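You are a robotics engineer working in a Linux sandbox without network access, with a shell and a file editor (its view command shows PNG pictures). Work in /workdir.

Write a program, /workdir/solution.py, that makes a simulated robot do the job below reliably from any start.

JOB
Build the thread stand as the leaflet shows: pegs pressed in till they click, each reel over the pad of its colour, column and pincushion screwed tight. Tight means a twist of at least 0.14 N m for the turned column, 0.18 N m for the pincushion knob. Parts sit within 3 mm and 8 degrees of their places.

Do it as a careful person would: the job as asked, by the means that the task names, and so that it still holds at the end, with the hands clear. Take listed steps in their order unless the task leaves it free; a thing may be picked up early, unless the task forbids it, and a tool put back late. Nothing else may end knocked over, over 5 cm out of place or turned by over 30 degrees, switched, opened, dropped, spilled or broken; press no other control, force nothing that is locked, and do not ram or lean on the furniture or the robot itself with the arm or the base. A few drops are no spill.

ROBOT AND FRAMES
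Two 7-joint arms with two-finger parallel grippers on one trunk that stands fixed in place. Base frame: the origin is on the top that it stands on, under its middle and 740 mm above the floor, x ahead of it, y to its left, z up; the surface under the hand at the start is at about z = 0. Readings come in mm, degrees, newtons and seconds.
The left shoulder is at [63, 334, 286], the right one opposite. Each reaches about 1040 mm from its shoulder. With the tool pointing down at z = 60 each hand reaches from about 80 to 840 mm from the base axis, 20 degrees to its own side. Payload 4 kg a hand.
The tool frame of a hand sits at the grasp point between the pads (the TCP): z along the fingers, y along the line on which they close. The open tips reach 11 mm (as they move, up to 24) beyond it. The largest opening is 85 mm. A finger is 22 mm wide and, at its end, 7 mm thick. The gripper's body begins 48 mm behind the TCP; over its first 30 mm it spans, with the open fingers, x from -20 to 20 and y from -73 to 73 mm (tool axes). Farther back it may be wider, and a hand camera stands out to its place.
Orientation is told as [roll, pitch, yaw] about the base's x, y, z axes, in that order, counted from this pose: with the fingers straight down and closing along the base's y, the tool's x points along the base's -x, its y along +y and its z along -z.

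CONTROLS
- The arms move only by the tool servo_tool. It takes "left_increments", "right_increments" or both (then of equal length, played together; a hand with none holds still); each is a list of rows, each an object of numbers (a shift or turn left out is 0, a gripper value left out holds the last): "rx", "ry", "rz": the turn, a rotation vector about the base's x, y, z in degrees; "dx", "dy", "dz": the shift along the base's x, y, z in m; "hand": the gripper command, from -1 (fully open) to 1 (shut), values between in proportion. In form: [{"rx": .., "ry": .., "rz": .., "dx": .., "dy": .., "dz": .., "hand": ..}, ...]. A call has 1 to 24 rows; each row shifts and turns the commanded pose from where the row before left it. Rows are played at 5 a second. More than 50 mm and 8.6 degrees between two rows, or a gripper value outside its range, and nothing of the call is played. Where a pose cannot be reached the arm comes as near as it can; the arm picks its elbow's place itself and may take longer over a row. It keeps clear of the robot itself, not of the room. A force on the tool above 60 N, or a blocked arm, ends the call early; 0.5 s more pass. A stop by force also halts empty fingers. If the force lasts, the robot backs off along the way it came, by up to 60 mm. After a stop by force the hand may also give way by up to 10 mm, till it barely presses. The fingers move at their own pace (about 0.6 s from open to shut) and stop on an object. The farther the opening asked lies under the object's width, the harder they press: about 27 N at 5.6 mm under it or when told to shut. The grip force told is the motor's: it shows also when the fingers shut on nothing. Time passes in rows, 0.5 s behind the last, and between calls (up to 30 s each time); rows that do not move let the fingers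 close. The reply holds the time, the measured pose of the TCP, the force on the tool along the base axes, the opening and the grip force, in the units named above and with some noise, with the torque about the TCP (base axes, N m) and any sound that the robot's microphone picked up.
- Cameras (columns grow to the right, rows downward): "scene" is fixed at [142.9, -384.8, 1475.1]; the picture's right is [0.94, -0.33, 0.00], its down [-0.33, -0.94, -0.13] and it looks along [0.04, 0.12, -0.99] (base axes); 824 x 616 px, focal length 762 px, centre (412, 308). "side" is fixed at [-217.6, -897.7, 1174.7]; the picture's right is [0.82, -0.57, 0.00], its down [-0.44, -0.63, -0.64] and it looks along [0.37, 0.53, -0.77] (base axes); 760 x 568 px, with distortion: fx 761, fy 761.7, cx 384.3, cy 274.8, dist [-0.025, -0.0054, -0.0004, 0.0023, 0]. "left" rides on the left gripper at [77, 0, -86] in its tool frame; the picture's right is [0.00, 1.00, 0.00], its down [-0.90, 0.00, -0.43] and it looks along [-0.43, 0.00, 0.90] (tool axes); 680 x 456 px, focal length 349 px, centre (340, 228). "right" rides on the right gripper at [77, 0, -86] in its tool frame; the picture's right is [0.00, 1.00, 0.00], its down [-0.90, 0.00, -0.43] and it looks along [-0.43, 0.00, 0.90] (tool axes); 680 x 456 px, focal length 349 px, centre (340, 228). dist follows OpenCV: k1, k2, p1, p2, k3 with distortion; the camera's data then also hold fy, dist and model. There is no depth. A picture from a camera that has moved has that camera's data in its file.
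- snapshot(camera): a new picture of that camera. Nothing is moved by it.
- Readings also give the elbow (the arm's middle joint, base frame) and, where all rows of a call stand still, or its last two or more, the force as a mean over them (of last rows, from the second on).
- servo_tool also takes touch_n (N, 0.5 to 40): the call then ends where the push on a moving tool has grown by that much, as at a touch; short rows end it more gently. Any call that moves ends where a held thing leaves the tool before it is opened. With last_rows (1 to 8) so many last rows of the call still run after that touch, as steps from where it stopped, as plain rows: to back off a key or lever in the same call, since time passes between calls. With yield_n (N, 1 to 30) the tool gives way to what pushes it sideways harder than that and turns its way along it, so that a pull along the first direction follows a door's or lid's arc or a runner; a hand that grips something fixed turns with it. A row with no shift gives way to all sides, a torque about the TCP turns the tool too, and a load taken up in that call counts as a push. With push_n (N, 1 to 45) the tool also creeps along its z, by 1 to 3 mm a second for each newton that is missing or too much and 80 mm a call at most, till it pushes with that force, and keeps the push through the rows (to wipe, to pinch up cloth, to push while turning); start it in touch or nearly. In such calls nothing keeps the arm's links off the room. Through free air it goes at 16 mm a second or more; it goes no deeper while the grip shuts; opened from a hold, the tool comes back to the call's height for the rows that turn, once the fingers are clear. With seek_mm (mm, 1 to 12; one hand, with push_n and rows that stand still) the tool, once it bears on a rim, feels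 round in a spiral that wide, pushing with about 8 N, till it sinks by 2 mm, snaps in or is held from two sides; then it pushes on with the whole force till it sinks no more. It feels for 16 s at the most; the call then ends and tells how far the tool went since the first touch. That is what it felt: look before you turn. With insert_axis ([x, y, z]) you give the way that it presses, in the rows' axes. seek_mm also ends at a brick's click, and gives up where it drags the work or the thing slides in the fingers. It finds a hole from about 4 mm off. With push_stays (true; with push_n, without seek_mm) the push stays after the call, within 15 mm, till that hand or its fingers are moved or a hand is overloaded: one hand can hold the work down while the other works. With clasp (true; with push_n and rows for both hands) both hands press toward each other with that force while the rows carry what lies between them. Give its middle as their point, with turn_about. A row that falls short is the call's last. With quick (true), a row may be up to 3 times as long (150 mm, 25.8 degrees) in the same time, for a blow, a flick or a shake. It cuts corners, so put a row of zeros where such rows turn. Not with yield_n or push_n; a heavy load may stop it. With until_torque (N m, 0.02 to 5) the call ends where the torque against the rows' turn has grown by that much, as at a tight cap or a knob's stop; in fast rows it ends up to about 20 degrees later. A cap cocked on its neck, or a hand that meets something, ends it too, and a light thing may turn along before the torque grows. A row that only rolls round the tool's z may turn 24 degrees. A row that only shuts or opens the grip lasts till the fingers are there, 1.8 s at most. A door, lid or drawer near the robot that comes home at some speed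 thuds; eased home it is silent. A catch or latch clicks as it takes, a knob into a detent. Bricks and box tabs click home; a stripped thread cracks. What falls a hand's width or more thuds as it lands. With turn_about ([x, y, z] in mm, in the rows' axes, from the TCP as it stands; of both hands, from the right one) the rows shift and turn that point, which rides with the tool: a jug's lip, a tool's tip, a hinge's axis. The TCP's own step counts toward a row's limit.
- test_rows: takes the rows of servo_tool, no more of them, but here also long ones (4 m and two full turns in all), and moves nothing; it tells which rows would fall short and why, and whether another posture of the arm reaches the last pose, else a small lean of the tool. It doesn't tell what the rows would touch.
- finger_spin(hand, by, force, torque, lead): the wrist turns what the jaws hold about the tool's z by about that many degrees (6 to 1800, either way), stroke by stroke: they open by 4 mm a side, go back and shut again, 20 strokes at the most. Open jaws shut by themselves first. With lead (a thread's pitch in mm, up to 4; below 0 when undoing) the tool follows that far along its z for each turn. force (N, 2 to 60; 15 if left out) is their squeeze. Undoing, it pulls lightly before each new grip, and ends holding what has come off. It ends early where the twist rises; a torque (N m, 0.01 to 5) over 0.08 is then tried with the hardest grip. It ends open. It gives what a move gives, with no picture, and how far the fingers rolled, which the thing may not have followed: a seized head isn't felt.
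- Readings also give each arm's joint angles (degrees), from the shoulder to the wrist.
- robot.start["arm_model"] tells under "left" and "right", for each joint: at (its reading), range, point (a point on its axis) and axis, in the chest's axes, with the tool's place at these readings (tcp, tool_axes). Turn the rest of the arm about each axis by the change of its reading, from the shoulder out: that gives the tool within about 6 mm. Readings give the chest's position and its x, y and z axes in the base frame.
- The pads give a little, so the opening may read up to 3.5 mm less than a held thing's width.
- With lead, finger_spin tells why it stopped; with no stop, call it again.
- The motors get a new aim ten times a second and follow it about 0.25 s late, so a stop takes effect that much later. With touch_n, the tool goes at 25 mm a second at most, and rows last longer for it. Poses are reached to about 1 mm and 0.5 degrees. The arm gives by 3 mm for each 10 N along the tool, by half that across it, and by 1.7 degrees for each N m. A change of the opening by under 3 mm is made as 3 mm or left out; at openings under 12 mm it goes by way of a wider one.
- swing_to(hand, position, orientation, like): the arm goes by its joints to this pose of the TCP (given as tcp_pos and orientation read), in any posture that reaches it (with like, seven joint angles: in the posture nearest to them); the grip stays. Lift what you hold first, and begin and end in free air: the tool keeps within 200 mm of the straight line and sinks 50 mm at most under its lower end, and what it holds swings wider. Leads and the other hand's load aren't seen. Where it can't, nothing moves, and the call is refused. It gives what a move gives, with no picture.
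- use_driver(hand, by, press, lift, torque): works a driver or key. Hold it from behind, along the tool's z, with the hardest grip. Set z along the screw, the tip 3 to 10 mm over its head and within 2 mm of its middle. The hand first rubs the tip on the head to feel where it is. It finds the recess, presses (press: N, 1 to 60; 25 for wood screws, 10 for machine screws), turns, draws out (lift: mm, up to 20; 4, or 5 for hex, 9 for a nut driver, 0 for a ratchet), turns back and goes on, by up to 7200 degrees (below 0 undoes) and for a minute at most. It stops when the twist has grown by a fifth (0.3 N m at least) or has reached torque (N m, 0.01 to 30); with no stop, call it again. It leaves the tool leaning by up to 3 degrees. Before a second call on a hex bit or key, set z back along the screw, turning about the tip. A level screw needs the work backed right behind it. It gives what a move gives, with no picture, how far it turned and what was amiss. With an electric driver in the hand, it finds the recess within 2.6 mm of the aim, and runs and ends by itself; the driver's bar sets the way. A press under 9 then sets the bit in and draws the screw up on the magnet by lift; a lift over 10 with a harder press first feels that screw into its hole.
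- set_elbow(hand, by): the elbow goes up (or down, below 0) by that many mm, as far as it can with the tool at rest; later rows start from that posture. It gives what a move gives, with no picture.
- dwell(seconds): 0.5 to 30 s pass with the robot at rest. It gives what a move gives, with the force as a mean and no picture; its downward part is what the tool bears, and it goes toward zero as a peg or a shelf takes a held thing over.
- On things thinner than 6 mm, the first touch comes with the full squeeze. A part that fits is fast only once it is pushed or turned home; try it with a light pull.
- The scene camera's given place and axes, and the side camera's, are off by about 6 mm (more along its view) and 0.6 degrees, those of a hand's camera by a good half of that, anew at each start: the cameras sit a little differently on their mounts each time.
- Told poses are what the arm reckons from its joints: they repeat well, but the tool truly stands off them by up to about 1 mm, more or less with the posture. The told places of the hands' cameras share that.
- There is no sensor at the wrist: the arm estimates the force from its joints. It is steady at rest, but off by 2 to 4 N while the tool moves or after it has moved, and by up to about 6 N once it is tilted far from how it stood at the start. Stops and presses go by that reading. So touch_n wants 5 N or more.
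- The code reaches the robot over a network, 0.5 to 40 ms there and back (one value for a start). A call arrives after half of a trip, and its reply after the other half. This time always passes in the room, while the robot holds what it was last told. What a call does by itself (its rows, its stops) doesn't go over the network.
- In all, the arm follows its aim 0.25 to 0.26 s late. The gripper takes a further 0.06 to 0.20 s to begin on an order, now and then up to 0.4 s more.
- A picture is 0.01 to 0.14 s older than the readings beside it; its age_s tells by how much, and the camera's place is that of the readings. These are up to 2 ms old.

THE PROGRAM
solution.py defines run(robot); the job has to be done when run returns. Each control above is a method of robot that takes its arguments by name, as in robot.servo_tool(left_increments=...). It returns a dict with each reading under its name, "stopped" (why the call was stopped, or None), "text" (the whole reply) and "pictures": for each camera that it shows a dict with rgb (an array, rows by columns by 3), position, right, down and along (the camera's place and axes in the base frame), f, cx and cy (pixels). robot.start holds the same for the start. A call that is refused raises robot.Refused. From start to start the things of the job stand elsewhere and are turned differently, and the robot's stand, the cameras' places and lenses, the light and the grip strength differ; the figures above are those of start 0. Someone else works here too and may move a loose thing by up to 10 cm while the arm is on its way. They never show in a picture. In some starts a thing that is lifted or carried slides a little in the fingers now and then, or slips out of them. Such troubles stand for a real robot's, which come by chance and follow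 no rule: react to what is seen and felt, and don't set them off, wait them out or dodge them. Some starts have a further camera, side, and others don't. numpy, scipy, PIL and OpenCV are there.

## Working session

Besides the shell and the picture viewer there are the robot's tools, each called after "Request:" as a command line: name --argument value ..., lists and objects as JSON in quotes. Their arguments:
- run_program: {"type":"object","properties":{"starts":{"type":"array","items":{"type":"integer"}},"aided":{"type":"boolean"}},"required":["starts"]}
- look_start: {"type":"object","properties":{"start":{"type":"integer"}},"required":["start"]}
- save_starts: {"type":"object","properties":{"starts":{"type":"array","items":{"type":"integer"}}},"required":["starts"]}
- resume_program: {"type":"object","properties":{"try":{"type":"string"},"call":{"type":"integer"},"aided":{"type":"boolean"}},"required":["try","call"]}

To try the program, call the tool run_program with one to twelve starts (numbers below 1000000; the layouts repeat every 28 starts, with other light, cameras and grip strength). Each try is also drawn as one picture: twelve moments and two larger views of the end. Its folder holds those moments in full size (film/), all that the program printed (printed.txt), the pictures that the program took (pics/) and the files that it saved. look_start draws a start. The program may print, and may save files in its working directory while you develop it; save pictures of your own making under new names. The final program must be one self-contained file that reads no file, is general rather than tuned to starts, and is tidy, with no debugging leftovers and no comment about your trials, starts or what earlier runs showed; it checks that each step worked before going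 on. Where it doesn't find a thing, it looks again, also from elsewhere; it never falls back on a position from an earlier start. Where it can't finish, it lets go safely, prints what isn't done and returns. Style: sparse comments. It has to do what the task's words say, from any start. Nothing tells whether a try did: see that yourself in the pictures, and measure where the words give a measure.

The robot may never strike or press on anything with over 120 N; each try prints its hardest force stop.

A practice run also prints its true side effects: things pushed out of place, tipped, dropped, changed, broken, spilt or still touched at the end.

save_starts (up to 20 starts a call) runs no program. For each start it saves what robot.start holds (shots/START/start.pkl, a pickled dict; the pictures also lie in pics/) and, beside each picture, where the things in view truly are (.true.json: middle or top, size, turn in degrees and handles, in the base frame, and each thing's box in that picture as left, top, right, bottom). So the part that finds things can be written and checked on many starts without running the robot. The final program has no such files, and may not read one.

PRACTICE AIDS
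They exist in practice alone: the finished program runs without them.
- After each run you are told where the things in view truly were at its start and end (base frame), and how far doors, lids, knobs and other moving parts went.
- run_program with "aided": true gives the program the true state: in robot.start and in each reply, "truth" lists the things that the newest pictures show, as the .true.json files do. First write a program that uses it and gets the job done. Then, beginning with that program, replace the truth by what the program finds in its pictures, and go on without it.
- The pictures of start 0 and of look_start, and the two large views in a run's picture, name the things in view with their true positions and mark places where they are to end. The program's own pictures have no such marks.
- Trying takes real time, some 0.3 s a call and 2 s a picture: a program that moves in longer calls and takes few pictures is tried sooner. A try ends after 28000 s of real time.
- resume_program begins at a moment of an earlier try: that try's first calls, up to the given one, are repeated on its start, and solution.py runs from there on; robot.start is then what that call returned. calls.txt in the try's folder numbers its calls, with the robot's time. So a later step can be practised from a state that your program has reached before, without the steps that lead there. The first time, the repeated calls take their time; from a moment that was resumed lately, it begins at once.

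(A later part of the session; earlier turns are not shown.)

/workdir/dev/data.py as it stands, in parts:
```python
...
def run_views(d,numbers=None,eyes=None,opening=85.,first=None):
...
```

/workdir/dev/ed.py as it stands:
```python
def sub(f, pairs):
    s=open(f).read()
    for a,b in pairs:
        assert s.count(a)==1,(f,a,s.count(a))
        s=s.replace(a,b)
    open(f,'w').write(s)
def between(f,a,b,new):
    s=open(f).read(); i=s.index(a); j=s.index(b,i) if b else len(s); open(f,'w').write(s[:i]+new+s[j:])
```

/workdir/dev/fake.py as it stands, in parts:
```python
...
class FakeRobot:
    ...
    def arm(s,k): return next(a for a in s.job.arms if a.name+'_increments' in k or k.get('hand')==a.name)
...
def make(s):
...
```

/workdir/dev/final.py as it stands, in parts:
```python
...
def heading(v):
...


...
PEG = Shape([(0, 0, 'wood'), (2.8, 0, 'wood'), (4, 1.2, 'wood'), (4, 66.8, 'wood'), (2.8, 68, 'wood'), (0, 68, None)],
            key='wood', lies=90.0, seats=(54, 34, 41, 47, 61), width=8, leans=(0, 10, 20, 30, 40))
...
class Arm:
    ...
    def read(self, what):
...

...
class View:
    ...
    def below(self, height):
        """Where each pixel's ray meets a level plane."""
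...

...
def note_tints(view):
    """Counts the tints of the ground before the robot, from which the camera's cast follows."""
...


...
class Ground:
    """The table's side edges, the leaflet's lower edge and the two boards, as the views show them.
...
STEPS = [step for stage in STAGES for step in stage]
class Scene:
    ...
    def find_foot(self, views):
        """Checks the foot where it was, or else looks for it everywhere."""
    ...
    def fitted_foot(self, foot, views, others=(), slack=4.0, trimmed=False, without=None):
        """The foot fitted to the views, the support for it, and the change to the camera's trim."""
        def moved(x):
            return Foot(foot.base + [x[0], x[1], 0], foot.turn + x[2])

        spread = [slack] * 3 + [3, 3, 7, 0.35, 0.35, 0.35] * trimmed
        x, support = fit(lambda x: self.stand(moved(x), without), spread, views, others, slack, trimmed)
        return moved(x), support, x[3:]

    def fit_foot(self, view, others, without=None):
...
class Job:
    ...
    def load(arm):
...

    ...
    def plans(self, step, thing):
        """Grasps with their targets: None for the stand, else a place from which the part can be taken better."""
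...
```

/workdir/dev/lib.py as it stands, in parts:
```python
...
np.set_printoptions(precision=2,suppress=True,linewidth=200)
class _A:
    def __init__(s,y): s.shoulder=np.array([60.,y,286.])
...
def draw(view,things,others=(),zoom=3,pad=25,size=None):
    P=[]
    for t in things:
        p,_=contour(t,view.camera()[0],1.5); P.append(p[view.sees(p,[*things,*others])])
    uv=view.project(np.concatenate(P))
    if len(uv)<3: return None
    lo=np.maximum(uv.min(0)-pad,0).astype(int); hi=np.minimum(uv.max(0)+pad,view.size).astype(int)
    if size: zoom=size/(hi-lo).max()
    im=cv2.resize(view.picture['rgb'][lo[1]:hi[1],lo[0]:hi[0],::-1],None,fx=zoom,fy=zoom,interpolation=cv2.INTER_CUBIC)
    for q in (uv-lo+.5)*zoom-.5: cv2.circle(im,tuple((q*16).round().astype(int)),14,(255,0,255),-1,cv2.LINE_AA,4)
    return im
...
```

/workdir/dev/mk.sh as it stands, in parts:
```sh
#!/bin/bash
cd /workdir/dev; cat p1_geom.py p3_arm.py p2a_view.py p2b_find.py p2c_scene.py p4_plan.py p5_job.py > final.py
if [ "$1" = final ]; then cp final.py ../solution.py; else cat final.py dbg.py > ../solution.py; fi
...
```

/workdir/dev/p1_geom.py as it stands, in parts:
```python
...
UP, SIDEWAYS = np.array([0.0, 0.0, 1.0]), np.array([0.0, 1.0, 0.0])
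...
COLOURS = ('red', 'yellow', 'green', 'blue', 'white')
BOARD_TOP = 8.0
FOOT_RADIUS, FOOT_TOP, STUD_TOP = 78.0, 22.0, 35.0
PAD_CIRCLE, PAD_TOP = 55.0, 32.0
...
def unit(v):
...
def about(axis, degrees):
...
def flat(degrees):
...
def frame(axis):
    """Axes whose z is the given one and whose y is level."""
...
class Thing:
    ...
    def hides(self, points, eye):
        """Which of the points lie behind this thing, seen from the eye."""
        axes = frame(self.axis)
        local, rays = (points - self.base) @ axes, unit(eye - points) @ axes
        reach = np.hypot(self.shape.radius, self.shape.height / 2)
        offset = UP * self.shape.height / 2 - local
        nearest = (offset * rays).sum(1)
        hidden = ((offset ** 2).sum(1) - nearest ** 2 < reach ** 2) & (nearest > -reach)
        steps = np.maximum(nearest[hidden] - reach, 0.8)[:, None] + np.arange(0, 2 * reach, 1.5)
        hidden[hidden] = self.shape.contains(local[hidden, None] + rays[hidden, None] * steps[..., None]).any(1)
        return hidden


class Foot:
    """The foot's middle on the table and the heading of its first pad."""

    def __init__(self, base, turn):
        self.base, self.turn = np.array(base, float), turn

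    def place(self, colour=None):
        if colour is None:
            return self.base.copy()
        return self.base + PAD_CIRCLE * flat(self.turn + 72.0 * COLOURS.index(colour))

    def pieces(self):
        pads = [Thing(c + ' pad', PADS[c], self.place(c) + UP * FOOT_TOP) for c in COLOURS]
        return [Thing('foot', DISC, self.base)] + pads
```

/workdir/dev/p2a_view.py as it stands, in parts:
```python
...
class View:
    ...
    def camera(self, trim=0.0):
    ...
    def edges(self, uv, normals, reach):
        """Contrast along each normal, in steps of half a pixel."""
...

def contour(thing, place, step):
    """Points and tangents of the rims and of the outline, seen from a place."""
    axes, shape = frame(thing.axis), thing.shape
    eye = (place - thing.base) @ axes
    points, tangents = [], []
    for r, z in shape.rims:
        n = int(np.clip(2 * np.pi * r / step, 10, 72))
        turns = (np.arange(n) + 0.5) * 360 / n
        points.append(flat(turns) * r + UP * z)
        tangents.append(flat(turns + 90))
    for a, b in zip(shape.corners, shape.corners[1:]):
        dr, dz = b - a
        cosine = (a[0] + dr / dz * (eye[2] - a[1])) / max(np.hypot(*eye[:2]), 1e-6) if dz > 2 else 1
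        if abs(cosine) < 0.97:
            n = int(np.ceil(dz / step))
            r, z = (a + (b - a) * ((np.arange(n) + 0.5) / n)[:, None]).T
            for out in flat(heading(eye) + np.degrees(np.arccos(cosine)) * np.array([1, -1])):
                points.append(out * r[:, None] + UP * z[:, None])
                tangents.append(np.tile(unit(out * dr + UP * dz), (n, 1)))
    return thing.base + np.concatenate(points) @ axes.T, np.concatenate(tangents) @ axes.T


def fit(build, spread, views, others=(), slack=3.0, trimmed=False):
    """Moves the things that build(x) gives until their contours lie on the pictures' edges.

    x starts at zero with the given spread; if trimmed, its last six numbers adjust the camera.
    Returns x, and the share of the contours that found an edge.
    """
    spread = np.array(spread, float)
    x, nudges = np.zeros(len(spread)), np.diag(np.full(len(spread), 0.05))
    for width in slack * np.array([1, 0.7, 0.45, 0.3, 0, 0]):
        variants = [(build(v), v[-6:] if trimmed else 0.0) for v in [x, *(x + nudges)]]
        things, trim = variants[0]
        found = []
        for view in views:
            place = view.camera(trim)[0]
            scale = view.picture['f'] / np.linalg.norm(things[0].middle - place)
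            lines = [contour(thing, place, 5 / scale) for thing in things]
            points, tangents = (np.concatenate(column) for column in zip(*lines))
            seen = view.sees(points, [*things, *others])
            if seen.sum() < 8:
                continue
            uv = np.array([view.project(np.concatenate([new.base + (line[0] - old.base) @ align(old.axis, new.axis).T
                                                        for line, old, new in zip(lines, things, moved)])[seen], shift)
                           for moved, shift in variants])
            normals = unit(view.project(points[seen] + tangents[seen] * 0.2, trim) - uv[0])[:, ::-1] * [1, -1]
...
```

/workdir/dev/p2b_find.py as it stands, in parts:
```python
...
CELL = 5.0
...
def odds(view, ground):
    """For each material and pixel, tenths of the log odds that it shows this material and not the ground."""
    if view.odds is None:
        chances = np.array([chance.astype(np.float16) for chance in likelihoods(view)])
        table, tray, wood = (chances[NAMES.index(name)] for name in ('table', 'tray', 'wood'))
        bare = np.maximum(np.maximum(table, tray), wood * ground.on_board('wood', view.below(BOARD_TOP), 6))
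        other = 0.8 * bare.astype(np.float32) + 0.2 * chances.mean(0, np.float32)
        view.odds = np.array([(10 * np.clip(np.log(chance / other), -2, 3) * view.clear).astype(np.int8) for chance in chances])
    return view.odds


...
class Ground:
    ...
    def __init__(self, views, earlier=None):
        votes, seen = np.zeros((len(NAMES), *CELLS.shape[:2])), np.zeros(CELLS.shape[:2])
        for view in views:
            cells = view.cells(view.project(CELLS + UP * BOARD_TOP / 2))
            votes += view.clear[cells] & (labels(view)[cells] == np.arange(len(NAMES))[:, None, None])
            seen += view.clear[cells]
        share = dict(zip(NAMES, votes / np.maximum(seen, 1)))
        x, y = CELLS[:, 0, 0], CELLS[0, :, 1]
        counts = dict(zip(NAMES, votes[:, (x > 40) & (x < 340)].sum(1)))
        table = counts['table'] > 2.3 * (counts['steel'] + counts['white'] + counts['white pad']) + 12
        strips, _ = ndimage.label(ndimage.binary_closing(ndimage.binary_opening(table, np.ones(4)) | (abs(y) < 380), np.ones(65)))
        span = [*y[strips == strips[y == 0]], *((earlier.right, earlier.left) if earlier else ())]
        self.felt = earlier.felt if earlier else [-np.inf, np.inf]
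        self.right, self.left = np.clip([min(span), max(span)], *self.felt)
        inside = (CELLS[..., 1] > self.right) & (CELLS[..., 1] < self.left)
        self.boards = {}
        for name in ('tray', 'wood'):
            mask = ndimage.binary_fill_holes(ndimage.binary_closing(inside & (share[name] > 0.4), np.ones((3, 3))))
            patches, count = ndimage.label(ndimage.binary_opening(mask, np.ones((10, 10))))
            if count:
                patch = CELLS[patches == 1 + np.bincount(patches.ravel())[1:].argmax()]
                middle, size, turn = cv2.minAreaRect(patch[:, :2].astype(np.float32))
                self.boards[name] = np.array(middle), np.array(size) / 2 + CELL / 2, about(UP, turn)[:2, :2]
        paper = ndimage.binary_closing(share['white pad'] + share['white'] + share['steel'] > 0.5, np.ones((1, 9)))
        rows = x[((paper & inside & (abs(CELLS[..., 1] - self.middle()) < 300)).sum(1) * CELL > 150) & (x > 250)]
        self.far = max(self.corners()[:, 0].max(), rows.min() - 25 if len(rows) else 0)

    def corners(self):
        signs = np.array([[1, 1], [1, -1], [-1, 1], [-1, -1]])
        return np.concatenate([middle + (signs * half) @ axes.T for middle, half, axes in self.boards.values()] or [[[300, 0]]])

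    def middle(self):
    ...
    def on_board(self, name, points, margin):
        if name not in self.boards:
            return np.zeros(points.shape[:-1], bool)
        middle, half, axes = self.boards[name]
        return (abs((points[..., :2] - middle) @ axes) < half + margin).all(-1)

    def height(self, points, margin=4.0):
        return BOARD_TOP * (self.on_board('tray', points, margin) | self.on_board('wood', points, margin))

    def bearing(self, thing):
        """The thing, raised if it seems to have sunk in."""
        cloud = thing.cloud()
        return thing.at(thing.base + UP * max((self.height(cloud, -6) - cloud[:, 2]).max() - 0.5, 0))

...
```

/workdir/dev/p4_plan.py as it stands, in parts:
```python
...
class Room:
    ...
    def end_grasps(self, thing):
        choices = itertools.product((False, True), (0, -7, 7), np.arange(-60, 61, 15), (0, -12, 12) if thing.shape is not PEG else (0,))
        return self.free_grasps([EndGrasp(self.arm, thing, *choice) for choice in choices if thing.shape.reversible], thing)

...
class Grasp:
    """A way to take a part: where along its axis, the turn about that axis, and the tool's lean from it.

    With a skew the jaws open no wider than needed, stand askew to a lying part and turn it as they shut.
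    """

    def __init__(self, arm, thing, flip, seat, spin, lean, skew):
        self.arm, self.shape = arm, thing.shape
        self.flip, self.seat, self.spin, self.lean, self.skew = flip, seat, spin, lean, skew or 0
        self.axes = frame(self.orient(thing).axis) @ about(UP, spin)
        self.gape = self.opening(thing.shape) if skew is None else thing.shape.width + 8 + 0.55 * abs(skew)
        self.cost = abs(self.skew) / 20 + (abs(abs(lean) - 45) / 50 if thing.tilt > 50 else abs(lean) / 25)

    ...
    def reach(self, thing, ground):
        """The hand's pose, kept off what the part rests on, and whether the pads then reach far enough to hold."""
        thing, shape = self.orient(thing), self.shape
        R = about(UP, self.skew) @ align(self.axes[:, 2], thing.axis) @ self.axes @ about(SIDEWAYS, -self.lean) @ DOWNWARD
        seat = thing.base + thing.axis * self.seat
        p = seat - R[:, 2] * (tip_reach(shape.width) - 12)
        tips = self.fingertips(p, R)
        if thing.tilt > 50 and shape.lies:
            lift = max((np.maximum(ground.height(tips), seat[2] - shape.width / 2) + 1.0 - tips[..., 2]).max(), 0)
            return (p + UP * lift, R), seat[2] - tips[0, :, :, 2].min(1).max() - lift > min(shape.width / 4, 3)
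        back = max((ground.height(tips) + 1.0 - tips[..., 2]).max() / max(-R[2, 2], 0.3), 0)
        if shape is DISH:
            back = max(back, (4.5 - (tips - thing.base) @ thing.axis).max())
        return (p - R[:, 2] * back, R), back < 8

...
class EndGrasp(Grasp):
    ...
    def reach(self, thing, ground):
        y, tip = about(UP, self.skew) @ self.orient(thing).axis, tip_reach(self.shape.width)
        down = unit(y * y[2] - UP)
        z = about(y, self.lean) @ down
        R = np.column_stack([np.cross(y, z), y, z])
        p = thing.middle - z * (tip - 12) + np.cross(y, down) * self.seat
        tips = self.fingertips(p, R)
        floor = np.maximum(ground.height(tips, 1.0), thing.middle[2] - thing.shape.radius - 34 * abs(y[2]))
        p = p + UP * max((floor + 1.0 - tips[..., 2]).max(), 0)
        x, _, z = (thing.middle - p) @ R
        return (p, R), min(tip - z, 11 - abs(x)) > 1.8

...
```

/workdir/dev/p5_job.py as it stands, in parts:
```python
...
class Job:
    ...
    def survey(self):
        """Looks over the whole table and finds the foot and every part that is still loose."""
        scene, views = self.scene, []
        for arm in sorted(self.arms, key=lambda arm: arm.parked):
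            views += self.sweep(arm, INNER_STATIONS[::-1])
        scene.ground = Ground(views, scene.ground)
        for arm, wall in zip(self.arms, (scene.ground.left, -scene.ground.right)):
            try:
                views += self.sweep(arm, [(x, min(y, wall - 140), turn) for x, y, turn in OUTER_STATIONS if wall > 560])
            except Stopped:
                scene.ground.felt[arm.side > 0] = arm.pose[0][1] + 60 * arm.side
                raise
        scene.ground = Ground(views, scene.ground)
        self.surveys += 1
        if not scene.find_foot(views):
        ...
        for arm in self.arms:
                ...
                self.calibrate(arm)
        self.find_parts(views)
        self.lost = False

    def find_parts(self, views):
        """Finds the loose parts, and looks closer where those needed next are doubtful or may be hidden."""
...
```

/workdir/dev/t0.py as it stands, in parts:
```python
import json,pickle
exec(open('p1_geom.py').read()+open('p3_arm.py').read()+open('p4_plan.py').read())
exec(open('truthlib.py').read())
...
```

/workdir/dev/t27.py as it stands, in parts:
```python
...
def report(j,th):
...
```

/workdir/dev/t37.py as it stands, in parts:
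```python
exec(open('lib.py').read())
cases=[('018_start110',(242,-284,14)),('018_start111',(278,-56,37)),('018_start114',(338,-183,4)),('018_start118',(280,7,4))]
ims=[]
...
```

View /workdir/my/m1.png

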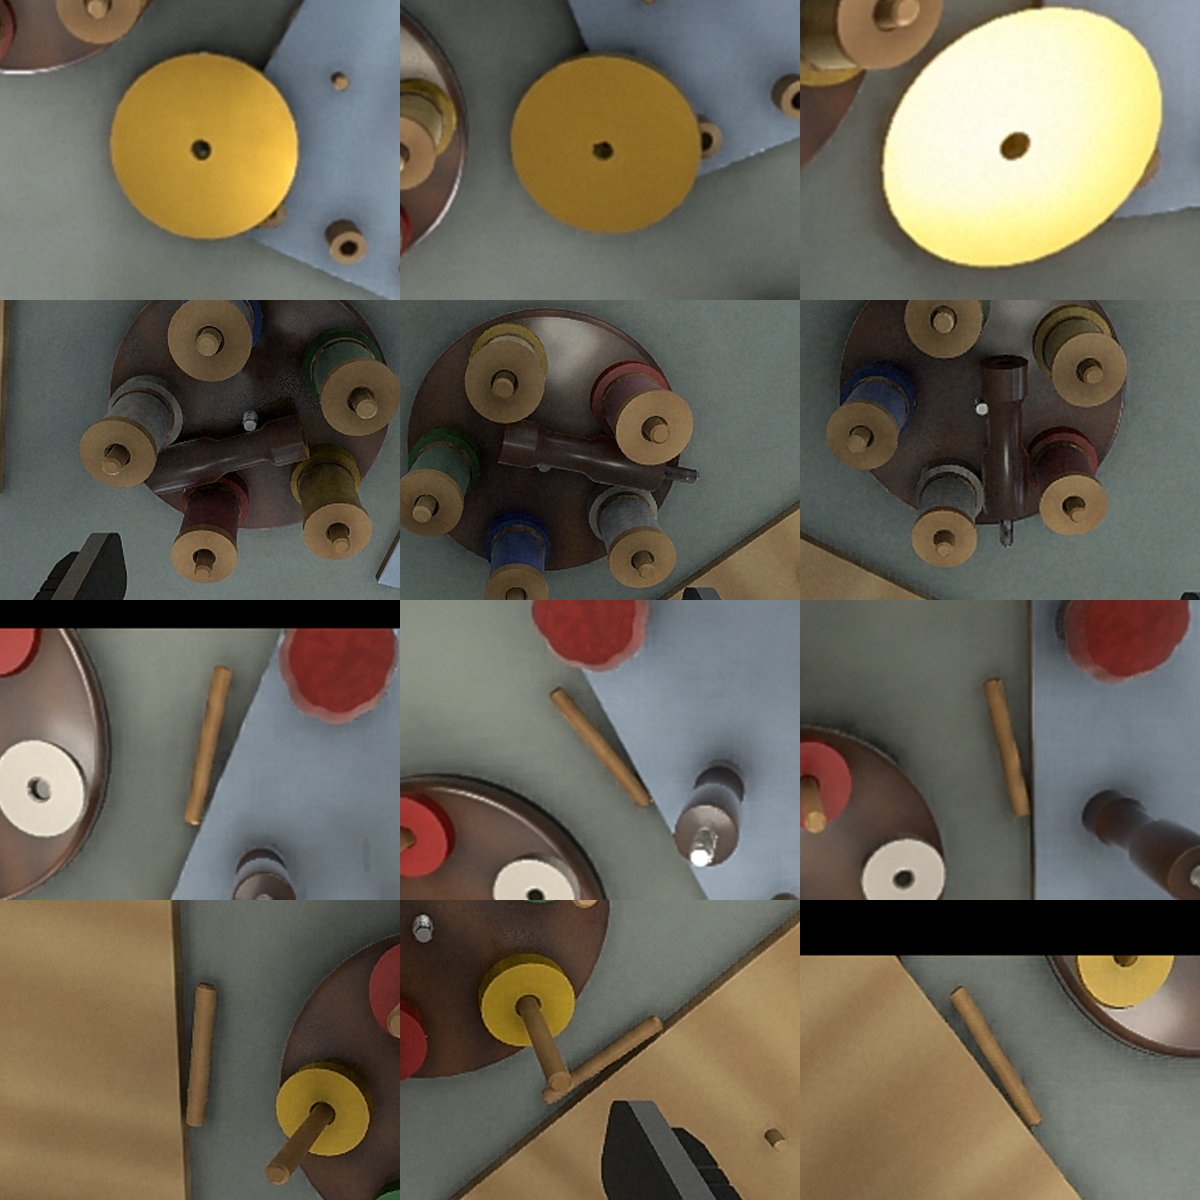

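```bash
cd /workdir/dev; cat t27.py; sed -n 1,40p t26.py; cd ../runs; for f in 01[0-7]_*/log.txt; do awk -v f=${f%/log.txt} '/STEP/{s=$3" "$4} /INJECT/{inj=1} /TROUBLE/{ if(!inj && ($0~/left t/||$0~/slipped/)) printf "%s:%s; ", f, s; inj=0}' $f; done; echo; ls -d 01[0-7]_* | wc -l
```

```text
exec(open('fake.py').read().split("if __name__")[0])
def why(room, grasps, thing):
    c=collections.Counter(); arm=room.arm
    for g in grasps:
        pose,holds=g.reach(thing,room.ground)
        if not holds: c['nohold']+=1; continue
        if pose[1][2,2]>=-0.4: c['flat']+=1; continue
        if not np.isfinite(arm.strain(*pose)): c['joint']+=1; continue
        r=room.clearance(pose,g.gape,g.shape.width)
        if r<0:
            t,b=room.things,room.robot; far=np.array([[9e3,9e3,9e3]]); tag=[]
            room.things=far; 
            if room.clearance(pose,g.gape,g.shape.width)>=0: tag='things'
            else:
                room.things=t; room.robot=far
                if room.clearance(pose,g.gape,g.shape.width)>=0: tag='robot'
                else:
                    room.things=far
                    tag='both' if room.clearance(pose,g.gape,g.shape.width)>=0 else 'ground/wall'
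            room.things,room.robot=t,b; c[tag]+=1; continue
        poses=[(pose[0]+Grasp.way(pose)*s,pose[1]) for s in np.linspace(0,rise(thing),4)]
        if not room.fits(poses): c['fits']+=1; continue
        if room.shaft(pose,Grasp.way(pose),rise(thing),g.gape,g.shape.width)<0: c['shaft']+=1; continue
        c['ok']+=1
    return dict(c)
def report(j,th):
    print(th.name,th.middle,th.axis.round(2),'near',[(t.name,t.middle.round()) for t in j.scene.near(th,110)], j.scene.ground.left,j.scene.ground.right,j.scene.ground.far)
    for arm in j.arms:
        room=j.room(arm,th); room.free_grasps=lambda gs,t,room=room:why(room,gs,t)
        if th.tilt>50: print(' ',arm.name,'usual',room.side_grasps(th,(30,45,60),th.shape.seats[:1]),'tight',room.side_grasps(th,(30,45,60,75,90,120),th.shape.seats,SKEWS),'end',room.end_grasps(th))
        else: print(' ',arm.name,room.side_grasps(th,th.shape.leans,th.shape.seats,(0,)))
if __name__=='__main__':
    j=make(18); sc=j.scene
    sc.loose=[p for p in sc.loose if p[0].name in ('green reel','column','dish','knob')]
    th=next(p[0] for p in sc.loose if p[0].name=='green reel'); report(j,th)
    sc.mounted={s:s.home for s in STEPS[:10] if s.name!='green reel'}
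    print([(g.arm.name,g.lean,t) for g,t in itertools.islice(j.plans(STEPS[7],th),5)])
exec(open('t27.py').read().split("if __name__=='__main__':\n    j=make")[0])
SH={s.name:s.shape for s in STEPS}; SH['socket']=SOCKET
sel=sys.argv[2].split(',') if len(sys.argv)>2 else None
for s,tag,g,foot,mounted,sockets,loose in pickle.load(open('dropped.pkl','rb')):
    if tag not in sys.argv[1] or (sel and str(s) not in sel): continue
    stage={'pegs':STAGES[0],'reels':STAGES[1],'rest':STEPS[10:]}[tag]; names={x.name for x in stage}; res=[]
    for k,p in enumerate(loose):
        if p[0][0] not in names: continue
        j=make(s%28); sc=j.scene; sc.ground.__dict__.update(g); sc.foot=Foot(*foot)
        parts=[[Thing(n,SH[n],b,a) for n,b,a in q] for q in loose]; me=parts[k]; th=me[0]
        if th.tilt<4 and not sc.on_foot(th): continue
        sc.sockets=[Thing('socket',SOCKET,b) for b in sockets]
        if tag=='pegs':
            sc.mounted={STEPS[i]:STEPS[i].home for i in mounted}; step=next(x for x in stage if x not in sc.mounted)
            sc.loose=[me]+[q for q in parts if q[0].shape is not PEG]
        else:
            step=next(x for x in stage if x.name==th.name); i=STEPS.index(step); before=STEPS[:5] if tag=='reels' else STEPS[:i]
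            sc.mounted={x:x.home for x in before}; sc.loose=[me]+[q for q in parts if q[0].name not in names and q[0].name not in [x.name for x in before]]
            sc.sockets+=[x for q in parts for x in q[1:]]
        t0=time.time(); j.notes=[]
        try: j.install(step); r=''
        except (Trouble,GiveUp) as e: r=' FAIL '+str(e)[-14:]+str(th.middle.round()); report(j,th)
        res.append('%s/%.0f%s %s%s %.0fs'%(th.name[:3],th.tilt,'F'*int(sc.on_foot(th)),' '.join(n.split(':')[-1] for n in j.notes)[:60],r,time.time()-t0))
    print(s,' | '.join(res),flush=True)
010_start9:white reel; 011_start70:dish call; 011_start75:dish call; 011_start76:white reel; 011_start76:column call; 014_start82:peg in; 014_start85:peg in; 014_start85:peg in; 015_start93:peg in; 015_start98:peg in; 017_start103:dish call; 017_start105:blue reel; 017_start106:dish call; 017_start106:dish call; 017_start106:dish call; 017_start109:knob call; 
48
```

```bash
cd /workdir; python - <<'E'
import json,glob
for s in (0,3,15):
    T=json.load(open(glob.glob(f'shots/{s}/pics/000_scene.true.json')[0])); T=T if isinstance(T,list) else next(v for v in T.values() if isinstance(v,list))
    for t in T:
        if 'board' in t['name']: print(s,{k:v for k,v in t.items() if k!='box'})
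E
```

```text
0 {'name': 'thread stand board', 'centre': [330.0, -430.0, 12.0], 'size': [270.0, 260.0, 24.0], 'yaw': -90.0, 'tilt': 0, 'foot_top_z': [0.0, 24.0]}
3 {'name': 'thread stand board', 'centre': [330.0, -130.0, 12.0], 'size': [270.0, 260.0, 24.0], 'yaw': -90.0, 'tilt': 0, 'foot_top_z': [0.0, 24.0]}
15 {'name': 'reel board', 'centre': [322.0, 215.0, 9.0], 'size': [270.0, 260.0, 18.0], 'yaw': -88.0, 'tilt': 0, 'foot_top_z': [0.0, 18.0]}
```

```bash
cd /workdir/dev; cat fake.py | head -60; cat > t38.py <<'E'
exec(open('lib.py').read())
def survey_views(d,k):
    L=open(f'../runs/{d}/log.txt').read().splitlines(); trims={}
    for l in L:
        m=re.search(r'trim (\w+) \[(.*?)\]',l)
        if m: trims[m[1]]=np.array(m[2].split(),float)
    idx=[i for i,l in enumerate(L) if 'SURVEY' in l]
    if k>=len(idx): return None
    nums=[]
    for l in L[idx[k]:]:
        if 'foot found' in l: break
        if '   pic' in l: nums.append(int(l.split()[-2]))
    eyes,views=run_views(d,nums)
    for v in views: note_tints(v)
    for h in eyes: eyes[h].trim=trims[h] if k else np.zeros(6)
    return views,trims
if __name__=='__main__':
  for d in sorted(glob.glob('../runs/018_*')):
    for k in (0,1):
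        r=survey_views(os.path.basename(d),k)
        if not r: continue
        g=Ground(r[0]); out=[]
        for n,(mid,half,ax) in g.boards.items():
            c=np.array([mid+(np.array(s)*half)@ax.T for s in((1,1),(1,-1),(-1,1),(-1,-1))])
            out.append('%s mid %s size %s turn %.1f'%(n,mid.round(1),(2*half).round(),(heading(ax[:,0])+45)%90-45))
        print(d[-3:],k,*out)
E
OMP_NUM_THREADS=1 python t38.py
```

```text
import time,sys,os,pickle
for f in ('p1_geom','p3_arm','p2a_view','p2b_find','p2c_scene','p4_plan','p5_job','truthlib'):
    exec(compile(open(f+'.py').read(),f+'.py','exec'))
np.set_printoptions(precision=1,suppress=True,linewidth=200)
def ground_of(g):
    G=Ground.__new__(Ground); G.right,G.left,G.far=g.right-10,g.left-20,g.far+3
    G.boards={n:(np.array(b,float),np.array([133.,138.]),np.eye(2)) for n,b in zip(('tray','wood'),g.b)}
    return G
class FakeRobot:
    class Refused(Exception): pass
    def __init__(s,start): s.start=start; s.job=None; s.t=0
    def put(s,arm,p,R,w=None):
        o={f'{arm.name}_tcp_pos':p,f'{arm.name}_orientation':Rotation.from_matrix(R@LEVEL).as_euler('xyz',degrees=True),f'{arm.name}_elbow':arm.posture(p,R)[1],f'{arm.name}_joint angles':arm.posture(p,R)[0],'text':'heard: snap torque asked for','stopped':None}
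        if w is not None: o[f'{arm.name}_width']=w
        return o
    def arm(s,k): return next(a for a in s.job.arms if a.name+'_increments' in k or k.get('hand')==a.name)
    def servo_tool(s,**k):
        a=s.arm(k); p,R=a.pose; w=None
        for r in k[a.name+'_increments']:
            p=p+1000*np.array([r['dx'],r['dy'],r['dz']]); R=Rotation.from_rotvec([r['rx'],r['ry'],r['rz']],degrees=True).as_matrix()@R
            if 'hand' in r: w=max((1-r['hand'])*42.5, s.job.want if r['hand']==1 else 0)
            s.t+=.2
        o=s.put(a,p,R,w)
        if k.get('touch_n')==5 and not a.held: return dict(o,stopped='touch',**{a.name+'_tcp_pos':p+UP*5})
        return o
    def test_rows(s,**k): return dict(text='')
    def swing_to(s,**k): return s.put(s.arm(k),np.array(k['position']),Rotation.from_euler('xyz',k['orientation'],degrees=True).as_matrix()@LEVEL)
    def finger_spin(s,**k): return dict(text='torque asked for')
class FakeJob(Job):
    want=0; notes=[]
    def look(s,arm): return None
    def survey(s):
        s.lost=False; s.notes.append('SURVEY')
    def close_in(s,g,part): s.want=g.shape.width; s.notes.append('%s%s:%s%s%d'%(part[0].name[:3],'*'*int(part[0].tilt>50),'E'*(type(g) is EndGrasp),g.arm.name[0],g.lean))
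    def aim_at(s,*a): pass
    def check_seat(s,*a): pass
    def put_down(s,arm,t): r=Job.put_down(s,arm,t); s.notes+=['STAND' if t.tilt<50 else 'RELAY']*r; return r
    def regrip(s,arm,step): s.notes.append('regrip'); return Job.regrip(s,arm,step)
    def route(s,arm,pose,opening=None):
        r=Job.route(s,arm,pose,opening)
        if r is None: s.notes.append('NOROUTE-'+sys._getframe(1).f_code.co_name+'-'+sys._getframe(2).f_code.co_name); s.bad=(arm,arm.aim,pose,opening,arm.held)
        return r
fit_held=lambda held,*a:(held,1)
def make(s):
    r=FakeRobot(pickle.load(open(f'../shots/{s}/start.pkl','rb'))); j=r.job=FakeJob(r); j.notes=[]
    foot,loose,g=truth_world(load_truth(s)); j.scene.ground=ground_of(g); j.scene.foot=foot
    j.scene.loose=[[t]+[Thing('socket',SOCKET,t.base)]*(t.shape is PEG) for t in loose]; j.lost=False
    j.unfold()
    return j
if __name__=='__main__':
  for s in (map(int,sys.argv[1:]) if sys.argv[1:] else range(28)):
    j=make(s); t0=time.time()
    for arm in j.arms:
        n=0; base=j.scene.foot.base; outward=heading(base-arm.shoulder)
        for roll,height in ((0,230),(-75,170),(75,155)):
            n+=any(j.go(arm,upright(base+out*flat(outward)+UP*height,outward+roll),JAW_SPAN) for out in (10,45,80))
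        if n<3: j.notes.append(f'CAL{n}')
    j.unfold=lambda:None
    try: j.build(); j.finish()
    except GiveUp as e: j.notes.append('GIVEUP '+str(e))
104 0 tray mid [ 330.  -427.5] size [265. 280.] turn 0.0 wood mid [330. 105.] size [275. 265.] turn 0.0
104 1 tray mid [ 330. -430.] size [275. 265.] turn 0.0 wood mid [330. 100.] size [265. 275.] turn 0.0
110 0 tray mid [ 332.5 -435. ] size [275. 260.] turn 0.0 wood mid [332.5 100. ] size [260. 275.] turn 0.0
110 1 tray mid [ 330.  -432.5] size [265. 270.] turn 0.0 wood mid [330. 100.] size [275. 265.] turn 0.0
111 0 tray mid [ 327.5 -327.5] size [280. 270.] turn 0.0 wood mid [322.5 197.5] size [270. 260.] turn 0.0
111 1 tray mid [ 330.  -332.5] size [270. 265.] turn 0.0 wood mid [327.5 200. ] size [275. 260.] turn 0.0
112 0 tray mid [ 327.5 -422.5] size [270. 260.] turn 0.0 wood mid [327.5 100. ] size [260. 275.] turn 0.0
112 1 tray mid [ 330. -430.] size [275. 265.] turn 0.0 wood mid [330. 100.] size [265. 275.] turn 0.0
113 0 tray mid [280. -75.] size [275. 265.] turn 0.0 wood mid [277.5 452.5] size [270. 260.] turn 0.0
113 1 tray mid [280.  -82.5] size [270. 265.] turn 0.0 wood mid [280. 450.] size [275. 265.] turn 0.0
114 0 tray mid [ 330. -335.] size [275. 265.] turn 0.0 wood mid [330. 190.] size [275. 265.] turn 0.0
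114 1 tray mid [ 330. -330.] size [275. 265.] turn 0.0 wood mid [330. 200.] size [275. 265.] turn 0.0
115 0 tray mid [ 325.  -132.5] size [270. 265.] turn 0.0 wood mid [325.  397.5] size [270. 265.] turn 0.0
115 1 tray mid [ 330. -130.] size [275. 265.] turn 0.0 wood mid [330.  397.5] size [270. 265.] turn 0.0
116 0 tray mid [ 282.5 -277.5] size [270. 260.] turn 0.0 wood mid [280. 250.] size [275. 265.] turn 0.0
116 1 tray mid [ 280. -280.] size [265. 275.] turn 0.0 wood mid [280. 250.] size [275. 265.] turn 0.0
117 0 tray mid [ 330.  -427.5] size [270. 265.] turn 0.0 wood mid [327.5  97.5] size [260. 270.] turn 0.0
117 1 tray mid [ 330. -430.] size [275. 265.] turn 0.0 wood mid [330. 100.] size [275. 265.] turn 0.0
118 0 tray mid [ 285. -380.] size [265. 275.] turn 0.0 wood mid [275.  152.5] size [265. 270.] turn 0.0
118 1 tray mid [ 280. -380.] size [275. 265.] turn 0.0 wood mid [280. 145.] size [285. 265.] turn 0.0
```

```bash
cd /workdir/dev; cat > /tmp/e.py <<'E'
exec(open('ed.py').read())
s=open('p2a_view.py').read()
i=s.index('def contour(thing'); j=s.index('def fit(build')
open('p2a_view.py','w').write(s[:i]+s[j:])
sub('p2a_view.py',[("contour(thing, place, 5 / scale)","thing.contour(place, 5 / scale)")])
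sub('p1_geom.py',[("BOARD_TOP = 8.0\n","BOARD_SIZE, BOARD_TOP = np.array([260.0, 270.0]), 8.0\n"),
("""        return hidden


class Foot:""","""        return hidden

    def contour(self, place, step):
        \"\"\"Points and tangents of the rims and of the outline, seen from a place.\"\"\"
        axes, shape = frame(self.axis), self.shape
        eye = (place - self.base) @ axes
        points, tangents = [], []
        for r, z in shape.rims:
            n = int(np.clip(2 * np.pi * r / step, 10, 72))
            turns = (np.arange(n) + 0.5) * 360 / n
            points.append(flat(turns) * r + UP * z)
            tangents.append(flat(turns + 90))
        for a, b in zip(shape.corners, shape.corners[1:]):
            dr, dz = b - a
            cosine = (a[0] + dr / dz * (eye[2] - a[1])) / max(np.hypot(*eye[:2]), 1e-6) if dz > 2 else 1
            if abs(cosine) < 0.97:
                n = int(np.ceil(dz / step))
                r, z = (a + (b - a) * ((np.arange(n) + 0.5) / n)[:, None]).T
                for out in flat(heading(eye) + np.degrees(np.arccos(cosine)) * np.array([1, -1])):
                    points.append(out * r[:, None] + UP * z[:, None])
                    tangents.append(np.tile(unit(out * dr + UP * dz), (n, 1)))
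        return self.base + np.concatenate(points) @ axes.T, np.concatenate(tangents) @ axes.T


class Board:
    \"\"\"A board's middle on the table and the heading of its first side. It can be fitted like a thing.\"\"\"

    def __init__(self, base, turn, size=BOARD_SIZE):
        self.base = self.middle = np.array(base, float)
        self.turn, self.axis, self.half = turn, flat(turn), np.asarray(size) / 2
        self.axes = about(UP, turn)[:, :2]
        self.corners = self.base + (np.array([[1, 1], [-1, 1], [-1, -1], [1, -1]]) * self.half) @ self.axes.T

    def covers(self, points, margin):
        return (abs((points - self.base) @ self.axes) < self.half + margin).all(-1)

    def hides(self, points, eye):
        return np.zeros(len(points), bool)

    def contour(self, place, step):
        points, tangents = [], []
        for a, b in zip(self.corners, np.roll(self.corners, -1, 0)):
            for height in (BOARD_TOP, 0.0)[:1 + (np.cross(place - a, b - a)[2] > 0)]:
                points.append(np.linspace(a, b, int(self.half[0] / step) + 3)[1:-1] + UP * height)
                tangents.append(np.tile(unit(b - a), (len(points[-1]), 1)))
        return np.concatenate(points), np.concatenate(tangents)


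class Foot:""")])
sub('p2b_find.py',[("self.boards[name] = np.array(middle), np.array(size) / 2 + CELL / 2, about(UP, turn)[:2, :2]","self.boards[name] = Board([*middle, 0], turn, np.array(size) + CELL)"),
("""    def corners(self):
        signs = np.array([[1, 1], [1, -1], [-1, 1], [-1, -1]])
        return np.concatenate([middle + (signs * half) @ axes.T for middle, half, axes in self.boards.values()] or [[[300, 0]]])
""","""    def fit_boards(self, views):
        \"\"\"Fits the boards, so far known from their colours, to the edges.\"\"\"
        for name, rough in self.boards.items():
            fits = []
            for turn in rough.turn + np.array([0, 90]):
                x, support = fit(lambda x: [Board(rough.base + [x[0], x[1], 0], turn + x[2])], [6, 6, 2], views, slack=7.0)
                fits.append((support, Board(rough.base + [x[0], x[1], 0], turn + x[2])))
            support, board = max(fits, key=lambda entry: entry[0])
            self.boards[name] = board if support > 0.5 else rough

    def corners(self):
        return np.concatenate([board.corners for board in self.boards.values()] or [[[300, 0]]])
"""),
("""        if name not in self.boards:
            return np.zeros(points.shape[:-1], bool)
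        middle, half, axes = self.boards[name]
        return (abs((points[..., :2] - middle) @ axes) < half + margin).all(-1)
""","""        return self.boards[name].covers(points, margin) if name in self.boards else np.zeros(points.shape[:-1], bool)
""")])
sub('p5_job.py',[("        self.find_parts(views)\n        self.lost = False","        scene.ground.fit_boards(views)\n        self.find_parts(views)\n        self.lost = False")])
sub('fake.py',[("(np.array(b,float),np.array([133.,138.]),np.eye(2))","Board([*b[:2],0],0.)")])
sub('lib.py',[("contour(t,view.camera()[0],1.5)","t.contour(view.camera()[0],1.5)")])
E
python /tmp/e.py; cat > t39.py <<'E'
exec(open('t38.py').read().split("if __name__")[0])
_fit=fit; S=[]
def fit(*a,**k):
    r=_fit(*a,**k); S.append(round(r[1],2)); return r
for d in sorted(glob.glob('../runs/01[78]_*')):
    for k in (0,2):
        r=survey_views(os.path.basename(d),k)
        if not r: continue
        views,trims=r; g=Ground(views)
        for v in views: v.eye.trim=trims[v.name]
        S.clear(); t0=time.time(); g.fit_boards(views)
        print(d[-3:],k,*['%s %s %.1f'%(n,b.base[:2].round(1),(b.turn+90)%180-90) for n,b in g.boards.items()],S,'%.1fs'%(time.time()-t0))
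E
OMP_NUM_THREADS=1 python t39.py
```

```text
100 0 tray [279.9 -79.7] 0.3 wood [278.7 449.9] 0.2 [np.float64(0.47), np.float64(0.65), np.float64(0.76), np.float64(0.51)] 0.3s
101 0 tray [ 331.2 -329.9] 0.2 wood [330.4 200.8] 0.0 [np.float64(0.42), np.float64(0.64), np.float64(0.78), np.float64(0.49)] 0.3s
102 0 tray [ 282.3 -279.2] -0.1 wood [280.4 251.4] -0.0 [np.float64(0.47), np.float64(0.73), np.float64(0.46), np.float64(0.74)] 0.3s
103 0 tray [ 331.6 -329.5] -0.4 wood [331.1 200.6] -0.1 [np.float64(0.42), np.float64(0.56), np.float64(0.49), np.float64(0.78)] 0.3sTraceback (most recent call last):
  File "/workdir/dev/t39.py", line 10, in <module>
    for v in views: v.eye.trim=trims[v.name]
                               ~~~~~^^^^^^^^
KeyError: 'left'
```

```bash
cd /workdir/dev; sed -i "s/eyes\[h\].trim=trims\[h\] if k/eyes[h].trim=trims.get(h,np.zeros(6)) if k/" t38.py; sed -i "s/v.eye.trim=trims\[v.name\]/v.eye.trim=trims.get(v.name,np.zeros(6))/; s/round(r\[1\],2)/round(float(r[1]),2)/" t39.py; OMP_NUM_THREADS=1 python t39.py | tail -n +5
```

```text
104 0 tray [ 330.  -427.5] 0.0 wood [328.8 103.6] -0.0 [0.48, 0.38, 0.45, 0.62] 0.2s
104 2 tray [ 332.5 -427.5] 0.0 wood [330.4 103.8] 0.1 [0.37, 0.38, 0.45, 0.6] 0.2s
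105 0 tray [ 329.6 -430.3] -0.2 wood [331.1  99.4] -0.1 [0.48, 0.77, 0.49, 0.67] 0.2s
106 0 tray [ 329.5 -431. ] -0.1 wood [331.3  99.1] -0.2 [0.69, 0.54, 0.74, 0.61] 0.2s
106 2 tray [ 330.3 -431. ] -0.1 wood [331.1  98.5] -0.2 [0.54, 0.65, 0.58, 0.23] 0.2s
107 0 tray [280.4 -80.1] -0.1 wood [279.9 449.8] 0.1 [0.65, 0.44, 0.85, 0.64] 0.3s
108 0 tray [230.3 -29.4] -0.3 wood [226.1 516.4] -0.9 [0.51, 0.83, 0.78, 0.38] 0.2s
109 0 tray [ 331.5 -329.5] -0.0 wood [331.3 200.4] 0.2 [0.31, 0.71, 0.36, 0.68] 0.3s
109 2 tray [ 331.2 -328.8] -0.0 wood [331.1 200.9] 0.2 [0.4, 0.76, 0.55, 0.77] 0.3s
104 0 tray [ 330.4 -428.4] -0.1 wood [330.5 100.9] -0.1 [0.67, 0.52, 0.5, 0.6] 0.2s
104 2 tray [ 327.5 -430. ] -90.0 wood [335.1  96.6] 89.9 [0.5, 0.49, 0.53, 0.53] 0.2s
110 0 tray [ 329.7 -430.7] -0.1 wood [330.7  99.2] -0.2 [0.63, 0.84, 0.93, 0.6] 0.2s
110 2 tray [ 331.  -430.3] -0.5 wood [330.8  99.3] -0.2 [0.87, 0.67, 0.62, 0.88] 0.2s
111 0 tray [ 329.2 -329.2] -0.0 wood [329.7 200.7] 0.0 [0.46, 0.89, 0.41, 0.84] 0.3s
111 2 tray [ 328.9 -328.8] -0.0 wood [330.  200.6] 0.1 [0.54, 0.89, 0.52, 0.8] 0.3s
112 0 tray [ 331.4 -431.5] 0.0 wood [331.   99.6] -0.0 [0.58, 0.84, 0.7, 0.35] 0.2s
113 0 tray [281.1 -80.7] 0.1 wood [280.8 449.8] -0.1 [0.48, 0.64, 0.58, 0.79] 0.3s
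113 2 tray [282.  -82.2] 0.3 wood [280.9 449.8] -0.2 [0.48, 0.62, 0.74, 0.54] 0.3s
114 0 tray [ 331.9 -329.4] -0.2 wood [330.9 200. ] 0.1 [0.24, 0.69, 0.39, 0.61] 0.3s
114 2 tray [ 331.5 -329.5] -0.1 wood [330.2 199.8] -0.1 [0.53, 0.67, 0.45, 0.61] 0.3s
115 0 tray [ 330.4 -129.7] -0.0 wood [329.5 398.8] 0.1 [0.36, 0.75, 0.47, 0.84] 0.2s
115 2 tray [ 328.6 -128.8] 0.0 wood [329.6 399.1] 0.0 [0.54, 0.74, 0.59, 0.68] 0.2s
116 0 tray [ 280.8 -279.3] 0.1 wood [280.3 251.1] -0.0 [0.41, 0.75, 0.5, 0.87] 0.3s
116 2 tray [ 281.6 -278.5] -0.5 wood [280.6 251.3] -0.0 [0.53, 0.68, 0.51, 0.9] 0.3s
117 0 tray [ 329.8 -429.5] 0.1 wood [330.  100.3] 0.0 [0.62, 0.83, 0.79, 0.61] 0.2s
117 2 tray [ 329.9 -429.1] 0.0 wood [329.9 100.4] 0.1 [0.69, 0.9, 0.84, 0.61] 0.2s
118 0 tray [ 280.8 -379.7] -0.1 wood [282.7 150.2] 0.2 [0.81, 0.49, 0.68, 0.44] 0.3s
118 2 tray [ 281.3 -378.6] -0.3 wood [282.4 150.6] 0.3 [0.55, 0.72, 0.65, 0.48] 0.3s
```

```bash
cd /workdir/dev; cat > /tmp/e.py <<'E'
exec(open('ed.py').read())
between('p2b_find.py',"            fits = []\n            for turn in rough.turn","    def corners(self):",'''            def moved(x):
                return Board(rough.base + [x[0], x[1], 0], (rough.turn + 45) % 90 - 45 + x[2])

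            x, support = fit(lambda x: [moved(x)], [6, 6, 2], views, slack=7.0)
            self.boards[name] = moved(x) if support > 0.55 else rough

''')
sub('p2b_find.py',[("view.below(BOARD_TOP), 6)","view.below(BOARD_TOP), 3)"),("def height(self, points, margin=4.0):","def height(self, points, margin=1.0):"),("self.height(cloud, -6)","self.height(cloud, -4)")])
sub('p4_plan.py',[("        self.cost = abs(self.skew) / 20 +","        self.margin = 6.0 if skew is None else 1.2\n        self.cost = abs(self.skew) / 20 +"),
("np.maximum(ground.height(tips), seat[2]","np.maximum(ground.height(tips, self.margin), seat[2]"),
("max((ground.height(tips) + 1.0","max((ground.height(tips, self.margin) + 1.0"),
("ground.height(tips, 1.0), thing.middle","ground.height(tips, self.margin), thing.middle"),
("choices = itertools.product((False, True), (0, -7, 7), np.arange(-60, 61, 15), (0, -12, 12) if thing.shape is not PEG else (0,))",
 "skews = (0, -6, 6) if thing.shape is PEG else (0, -12, 12)\n        choices = itertools.product((False, True), (0, -6, 6, -9, 9), np.arange(-60, 61, 15), skews)"),
("    With a skew the jaws open no wider than needed, stand askew","    With a skew the jaws open no wider than needed, go close to the boards, stand askew"),
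("stand askew to a lying part and turn it as they shut.","stand askew to a lying part and turn it\n    as they shut.")])
E
python /tmp/e.py; cat > t40.py <<'E'
exec(open('t27.py').read().split("if __name__=='__main__':\n    j=make")[0])
exec(open('data.py').read()); exec("class _A:"+open('lib.py').read().split("class _A:")[1])
exec(open('t38.py').read().split("\n",1)[1].split("if __name__")[0])
def setup(d,k,pegs):
    s=int(d.split('start')[1]); j=make(s%28); sc=j.scene
    views,trims=survey_views(d,k); sc.ground=Ground(views); sc.mounted={x:x.home for x in STEPS if x in pegs}
    sc.sockets=[p[1] for p in sc.loose if len(p)>1]; assert sc.find_foot(views); sc.ground.fit_boards(views)
    found=sc.find_parts(views,[x.name for x in STEPS if x not in sc.mounted])
    return j,found
for d,ks in (('018_start114',(5,6,7)),('018_start118',(7,8,9,10))):
    L=open(f'../runs/{d}/log.txt').read().splitlines()
    last=[l for l in L if 'STEP' in l][-1]; print(last)
    for k in ks:
        j,found=setup(d,k,[x for x in STEPS[:5] if str(x) not in last])
        for f in found:
            if f.part.shape is PEG:
                print(k,'S%.2f L%.2f'%(f.support,f.like),end=' '); report(j,f.part)
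                print('   plans',[(type(g).__name__[0],g.arm.name,g.seat,int(g.lean),g.skew) for g,t in itertools.islice(j.plans(STEPS[0],f.part),4)])
E
OMP_NUM_THREADS=1 timeout 550 python t40.py 2>&1 | cut -c1-260
```

```text
[987] STEP peg in the white pad call 568
5 S0.87 L2.90 peg [ 339.2 -183.2    3.6] [1.  0.2 0. ] near [('red pad', array([346., -85.,  27.])), ('white pad', array([ 294., -124.,   27.])), ('peg', array([346., -85.,  56.])), ('knob', array([ 392., -220.,   33.])), ('column', array([ 301., -229.,   62.]
  left usual {'nohold': 72} tight {'nohold': 3592, 'ground/wall': 2, 'flat': 6} end {'nohold': 266, 'things': 4}
  right usual {'nohold': 72} tight {'nohold': 3592, 'ground/wall': 1, 'joint': 1, 'flat': 6} end {'nohold': 266, 'things': 4}
   plans []
6 S0.88 L2.84 peg [ 339.6 -183.3    3.6] [ 1.   0.2 -0. ] near [('red pad', array([346., -85.,  27.])), ('white pad', array([ 294., -124.,   27.])), ('peg', array([346., -85.,  56.])), ('knob', array([ 392., -220.,   33.])), ('column', array([ 300., -229.,   6
  left usual {'nohold': 72} tight {'nohold': 3592, 'ground/wall': 2, 'flat': 6} end {'nohold': 266, 'things': 4}
  right usual {'nohold': 72} tight {'nohold': 3592, 'ground/wall': 1, 'joint': 1, 'flat': 6} end {'nohold': 266, 'things': 4}
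   plans []
7 S0.90 L2.84 peg [ 340.4 -183.2    3.6] [-1.  -0.2  0. ] near [('red pad', array([346., -85.,  27.])), ('white pad', array([ 294., -124.,   27.])), ('peg', array([346., -85.,  56.])), ('knob', array([ 392., -220.,   33.])), ('column', array([ 301., -229.,   6
  left usual {'nohold': 72} tight {'nohold': 3590, 'flat': 6, 'ground/wall': 4} end {'nohold': 266, 'things': 4}
  right usual {'nohold': 72} tight {'nohold': 3590, 'flat': 6, 'ground/wall': 2, 'joint': 2} end {'nohold': 266, 'things': 4}
   plans []
[1938] STEP peg in the blue pad call 913
7 S0.75 L1.96 peg [ 176.2 -427.2   41.8] [ 0. -0.  1.] near [('socket', array([ 175., -330.,   16.])), ('socket', array([ 175., -380.,   16.])), ('socket', array([ 175., -480.,   16.])), ('socket', array([ 175., -330.,   16.])), ('socket', array([ 175., -380.,
  left {'joint': 812, 'robot': 148, 'ok': 89, 'fits': 16, 'things': 15}
  right {'ok': 141, 'joint': 934, 'things': 5}
   plans []
8 S0.82 L2.64 peg [281.5   7.2   3.7] [ 1.  -0.1  0. ] near [('red pad', array([333., -90.,  27.])), ('yellow pad', array([278., -56.,  27.])), ('peg', array([333., -90.,  56.])), ('peg', array([278., -56.,  56.]))] 525.0 -755.0 445.0
  left usual {'nohold': 72} tight {'nohold': 3600} end {'nohold': 262, 'ok': 6, 'things': 2}
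  right usual {'nohold': 72} tight {'nohold': 3600} end {'nohold': 262, 'ok': 6, 'things': 2}
   plans []
9 S0.87 L2.59 peg [282.1   7.    3.7] [-1.   0.1  0. ] near [('red pad', array([333., -89.,  27.])), ('yellow pad', array([278., -56.,  27.])), ('peg', array([333., -89.,  56.])), ('peg', array([278., -56.,  56.]))] 525.0 -755.0 445.0
  left usual {'nohold': 72} tight {'nohold': 3600} end {'nohold': 260, 'things': 3, 'ok': 7}
  right usual {'nohold': 72} tight {'nohold': 3600} end {'nohold': 260, 'things': 3, 'ok': 7}
   plans []
10 S0.79 L2.77 peg [281.    7.1   3.8] [ 1.  -0.1  0. ] near [('red pad', array([333., -90.,  27.])), ('yellow pad', array([277., -57.,  27.])), ('peg', array([333., -90.,  56.])), ('peg', array([277., -57.,  56.]))] 525.0 -755.0 445.0
  left usual {'nohold': 72} tight {'nohold': 3600} end {'nohold': 262, 'ok': 4, 'joint': 2, 'things': 2}
  right usual {'nohold': 72} tight {'nohold': 3600} end {'nohold': 262, 'ok': 6, 'things': 2}
   plans []
```

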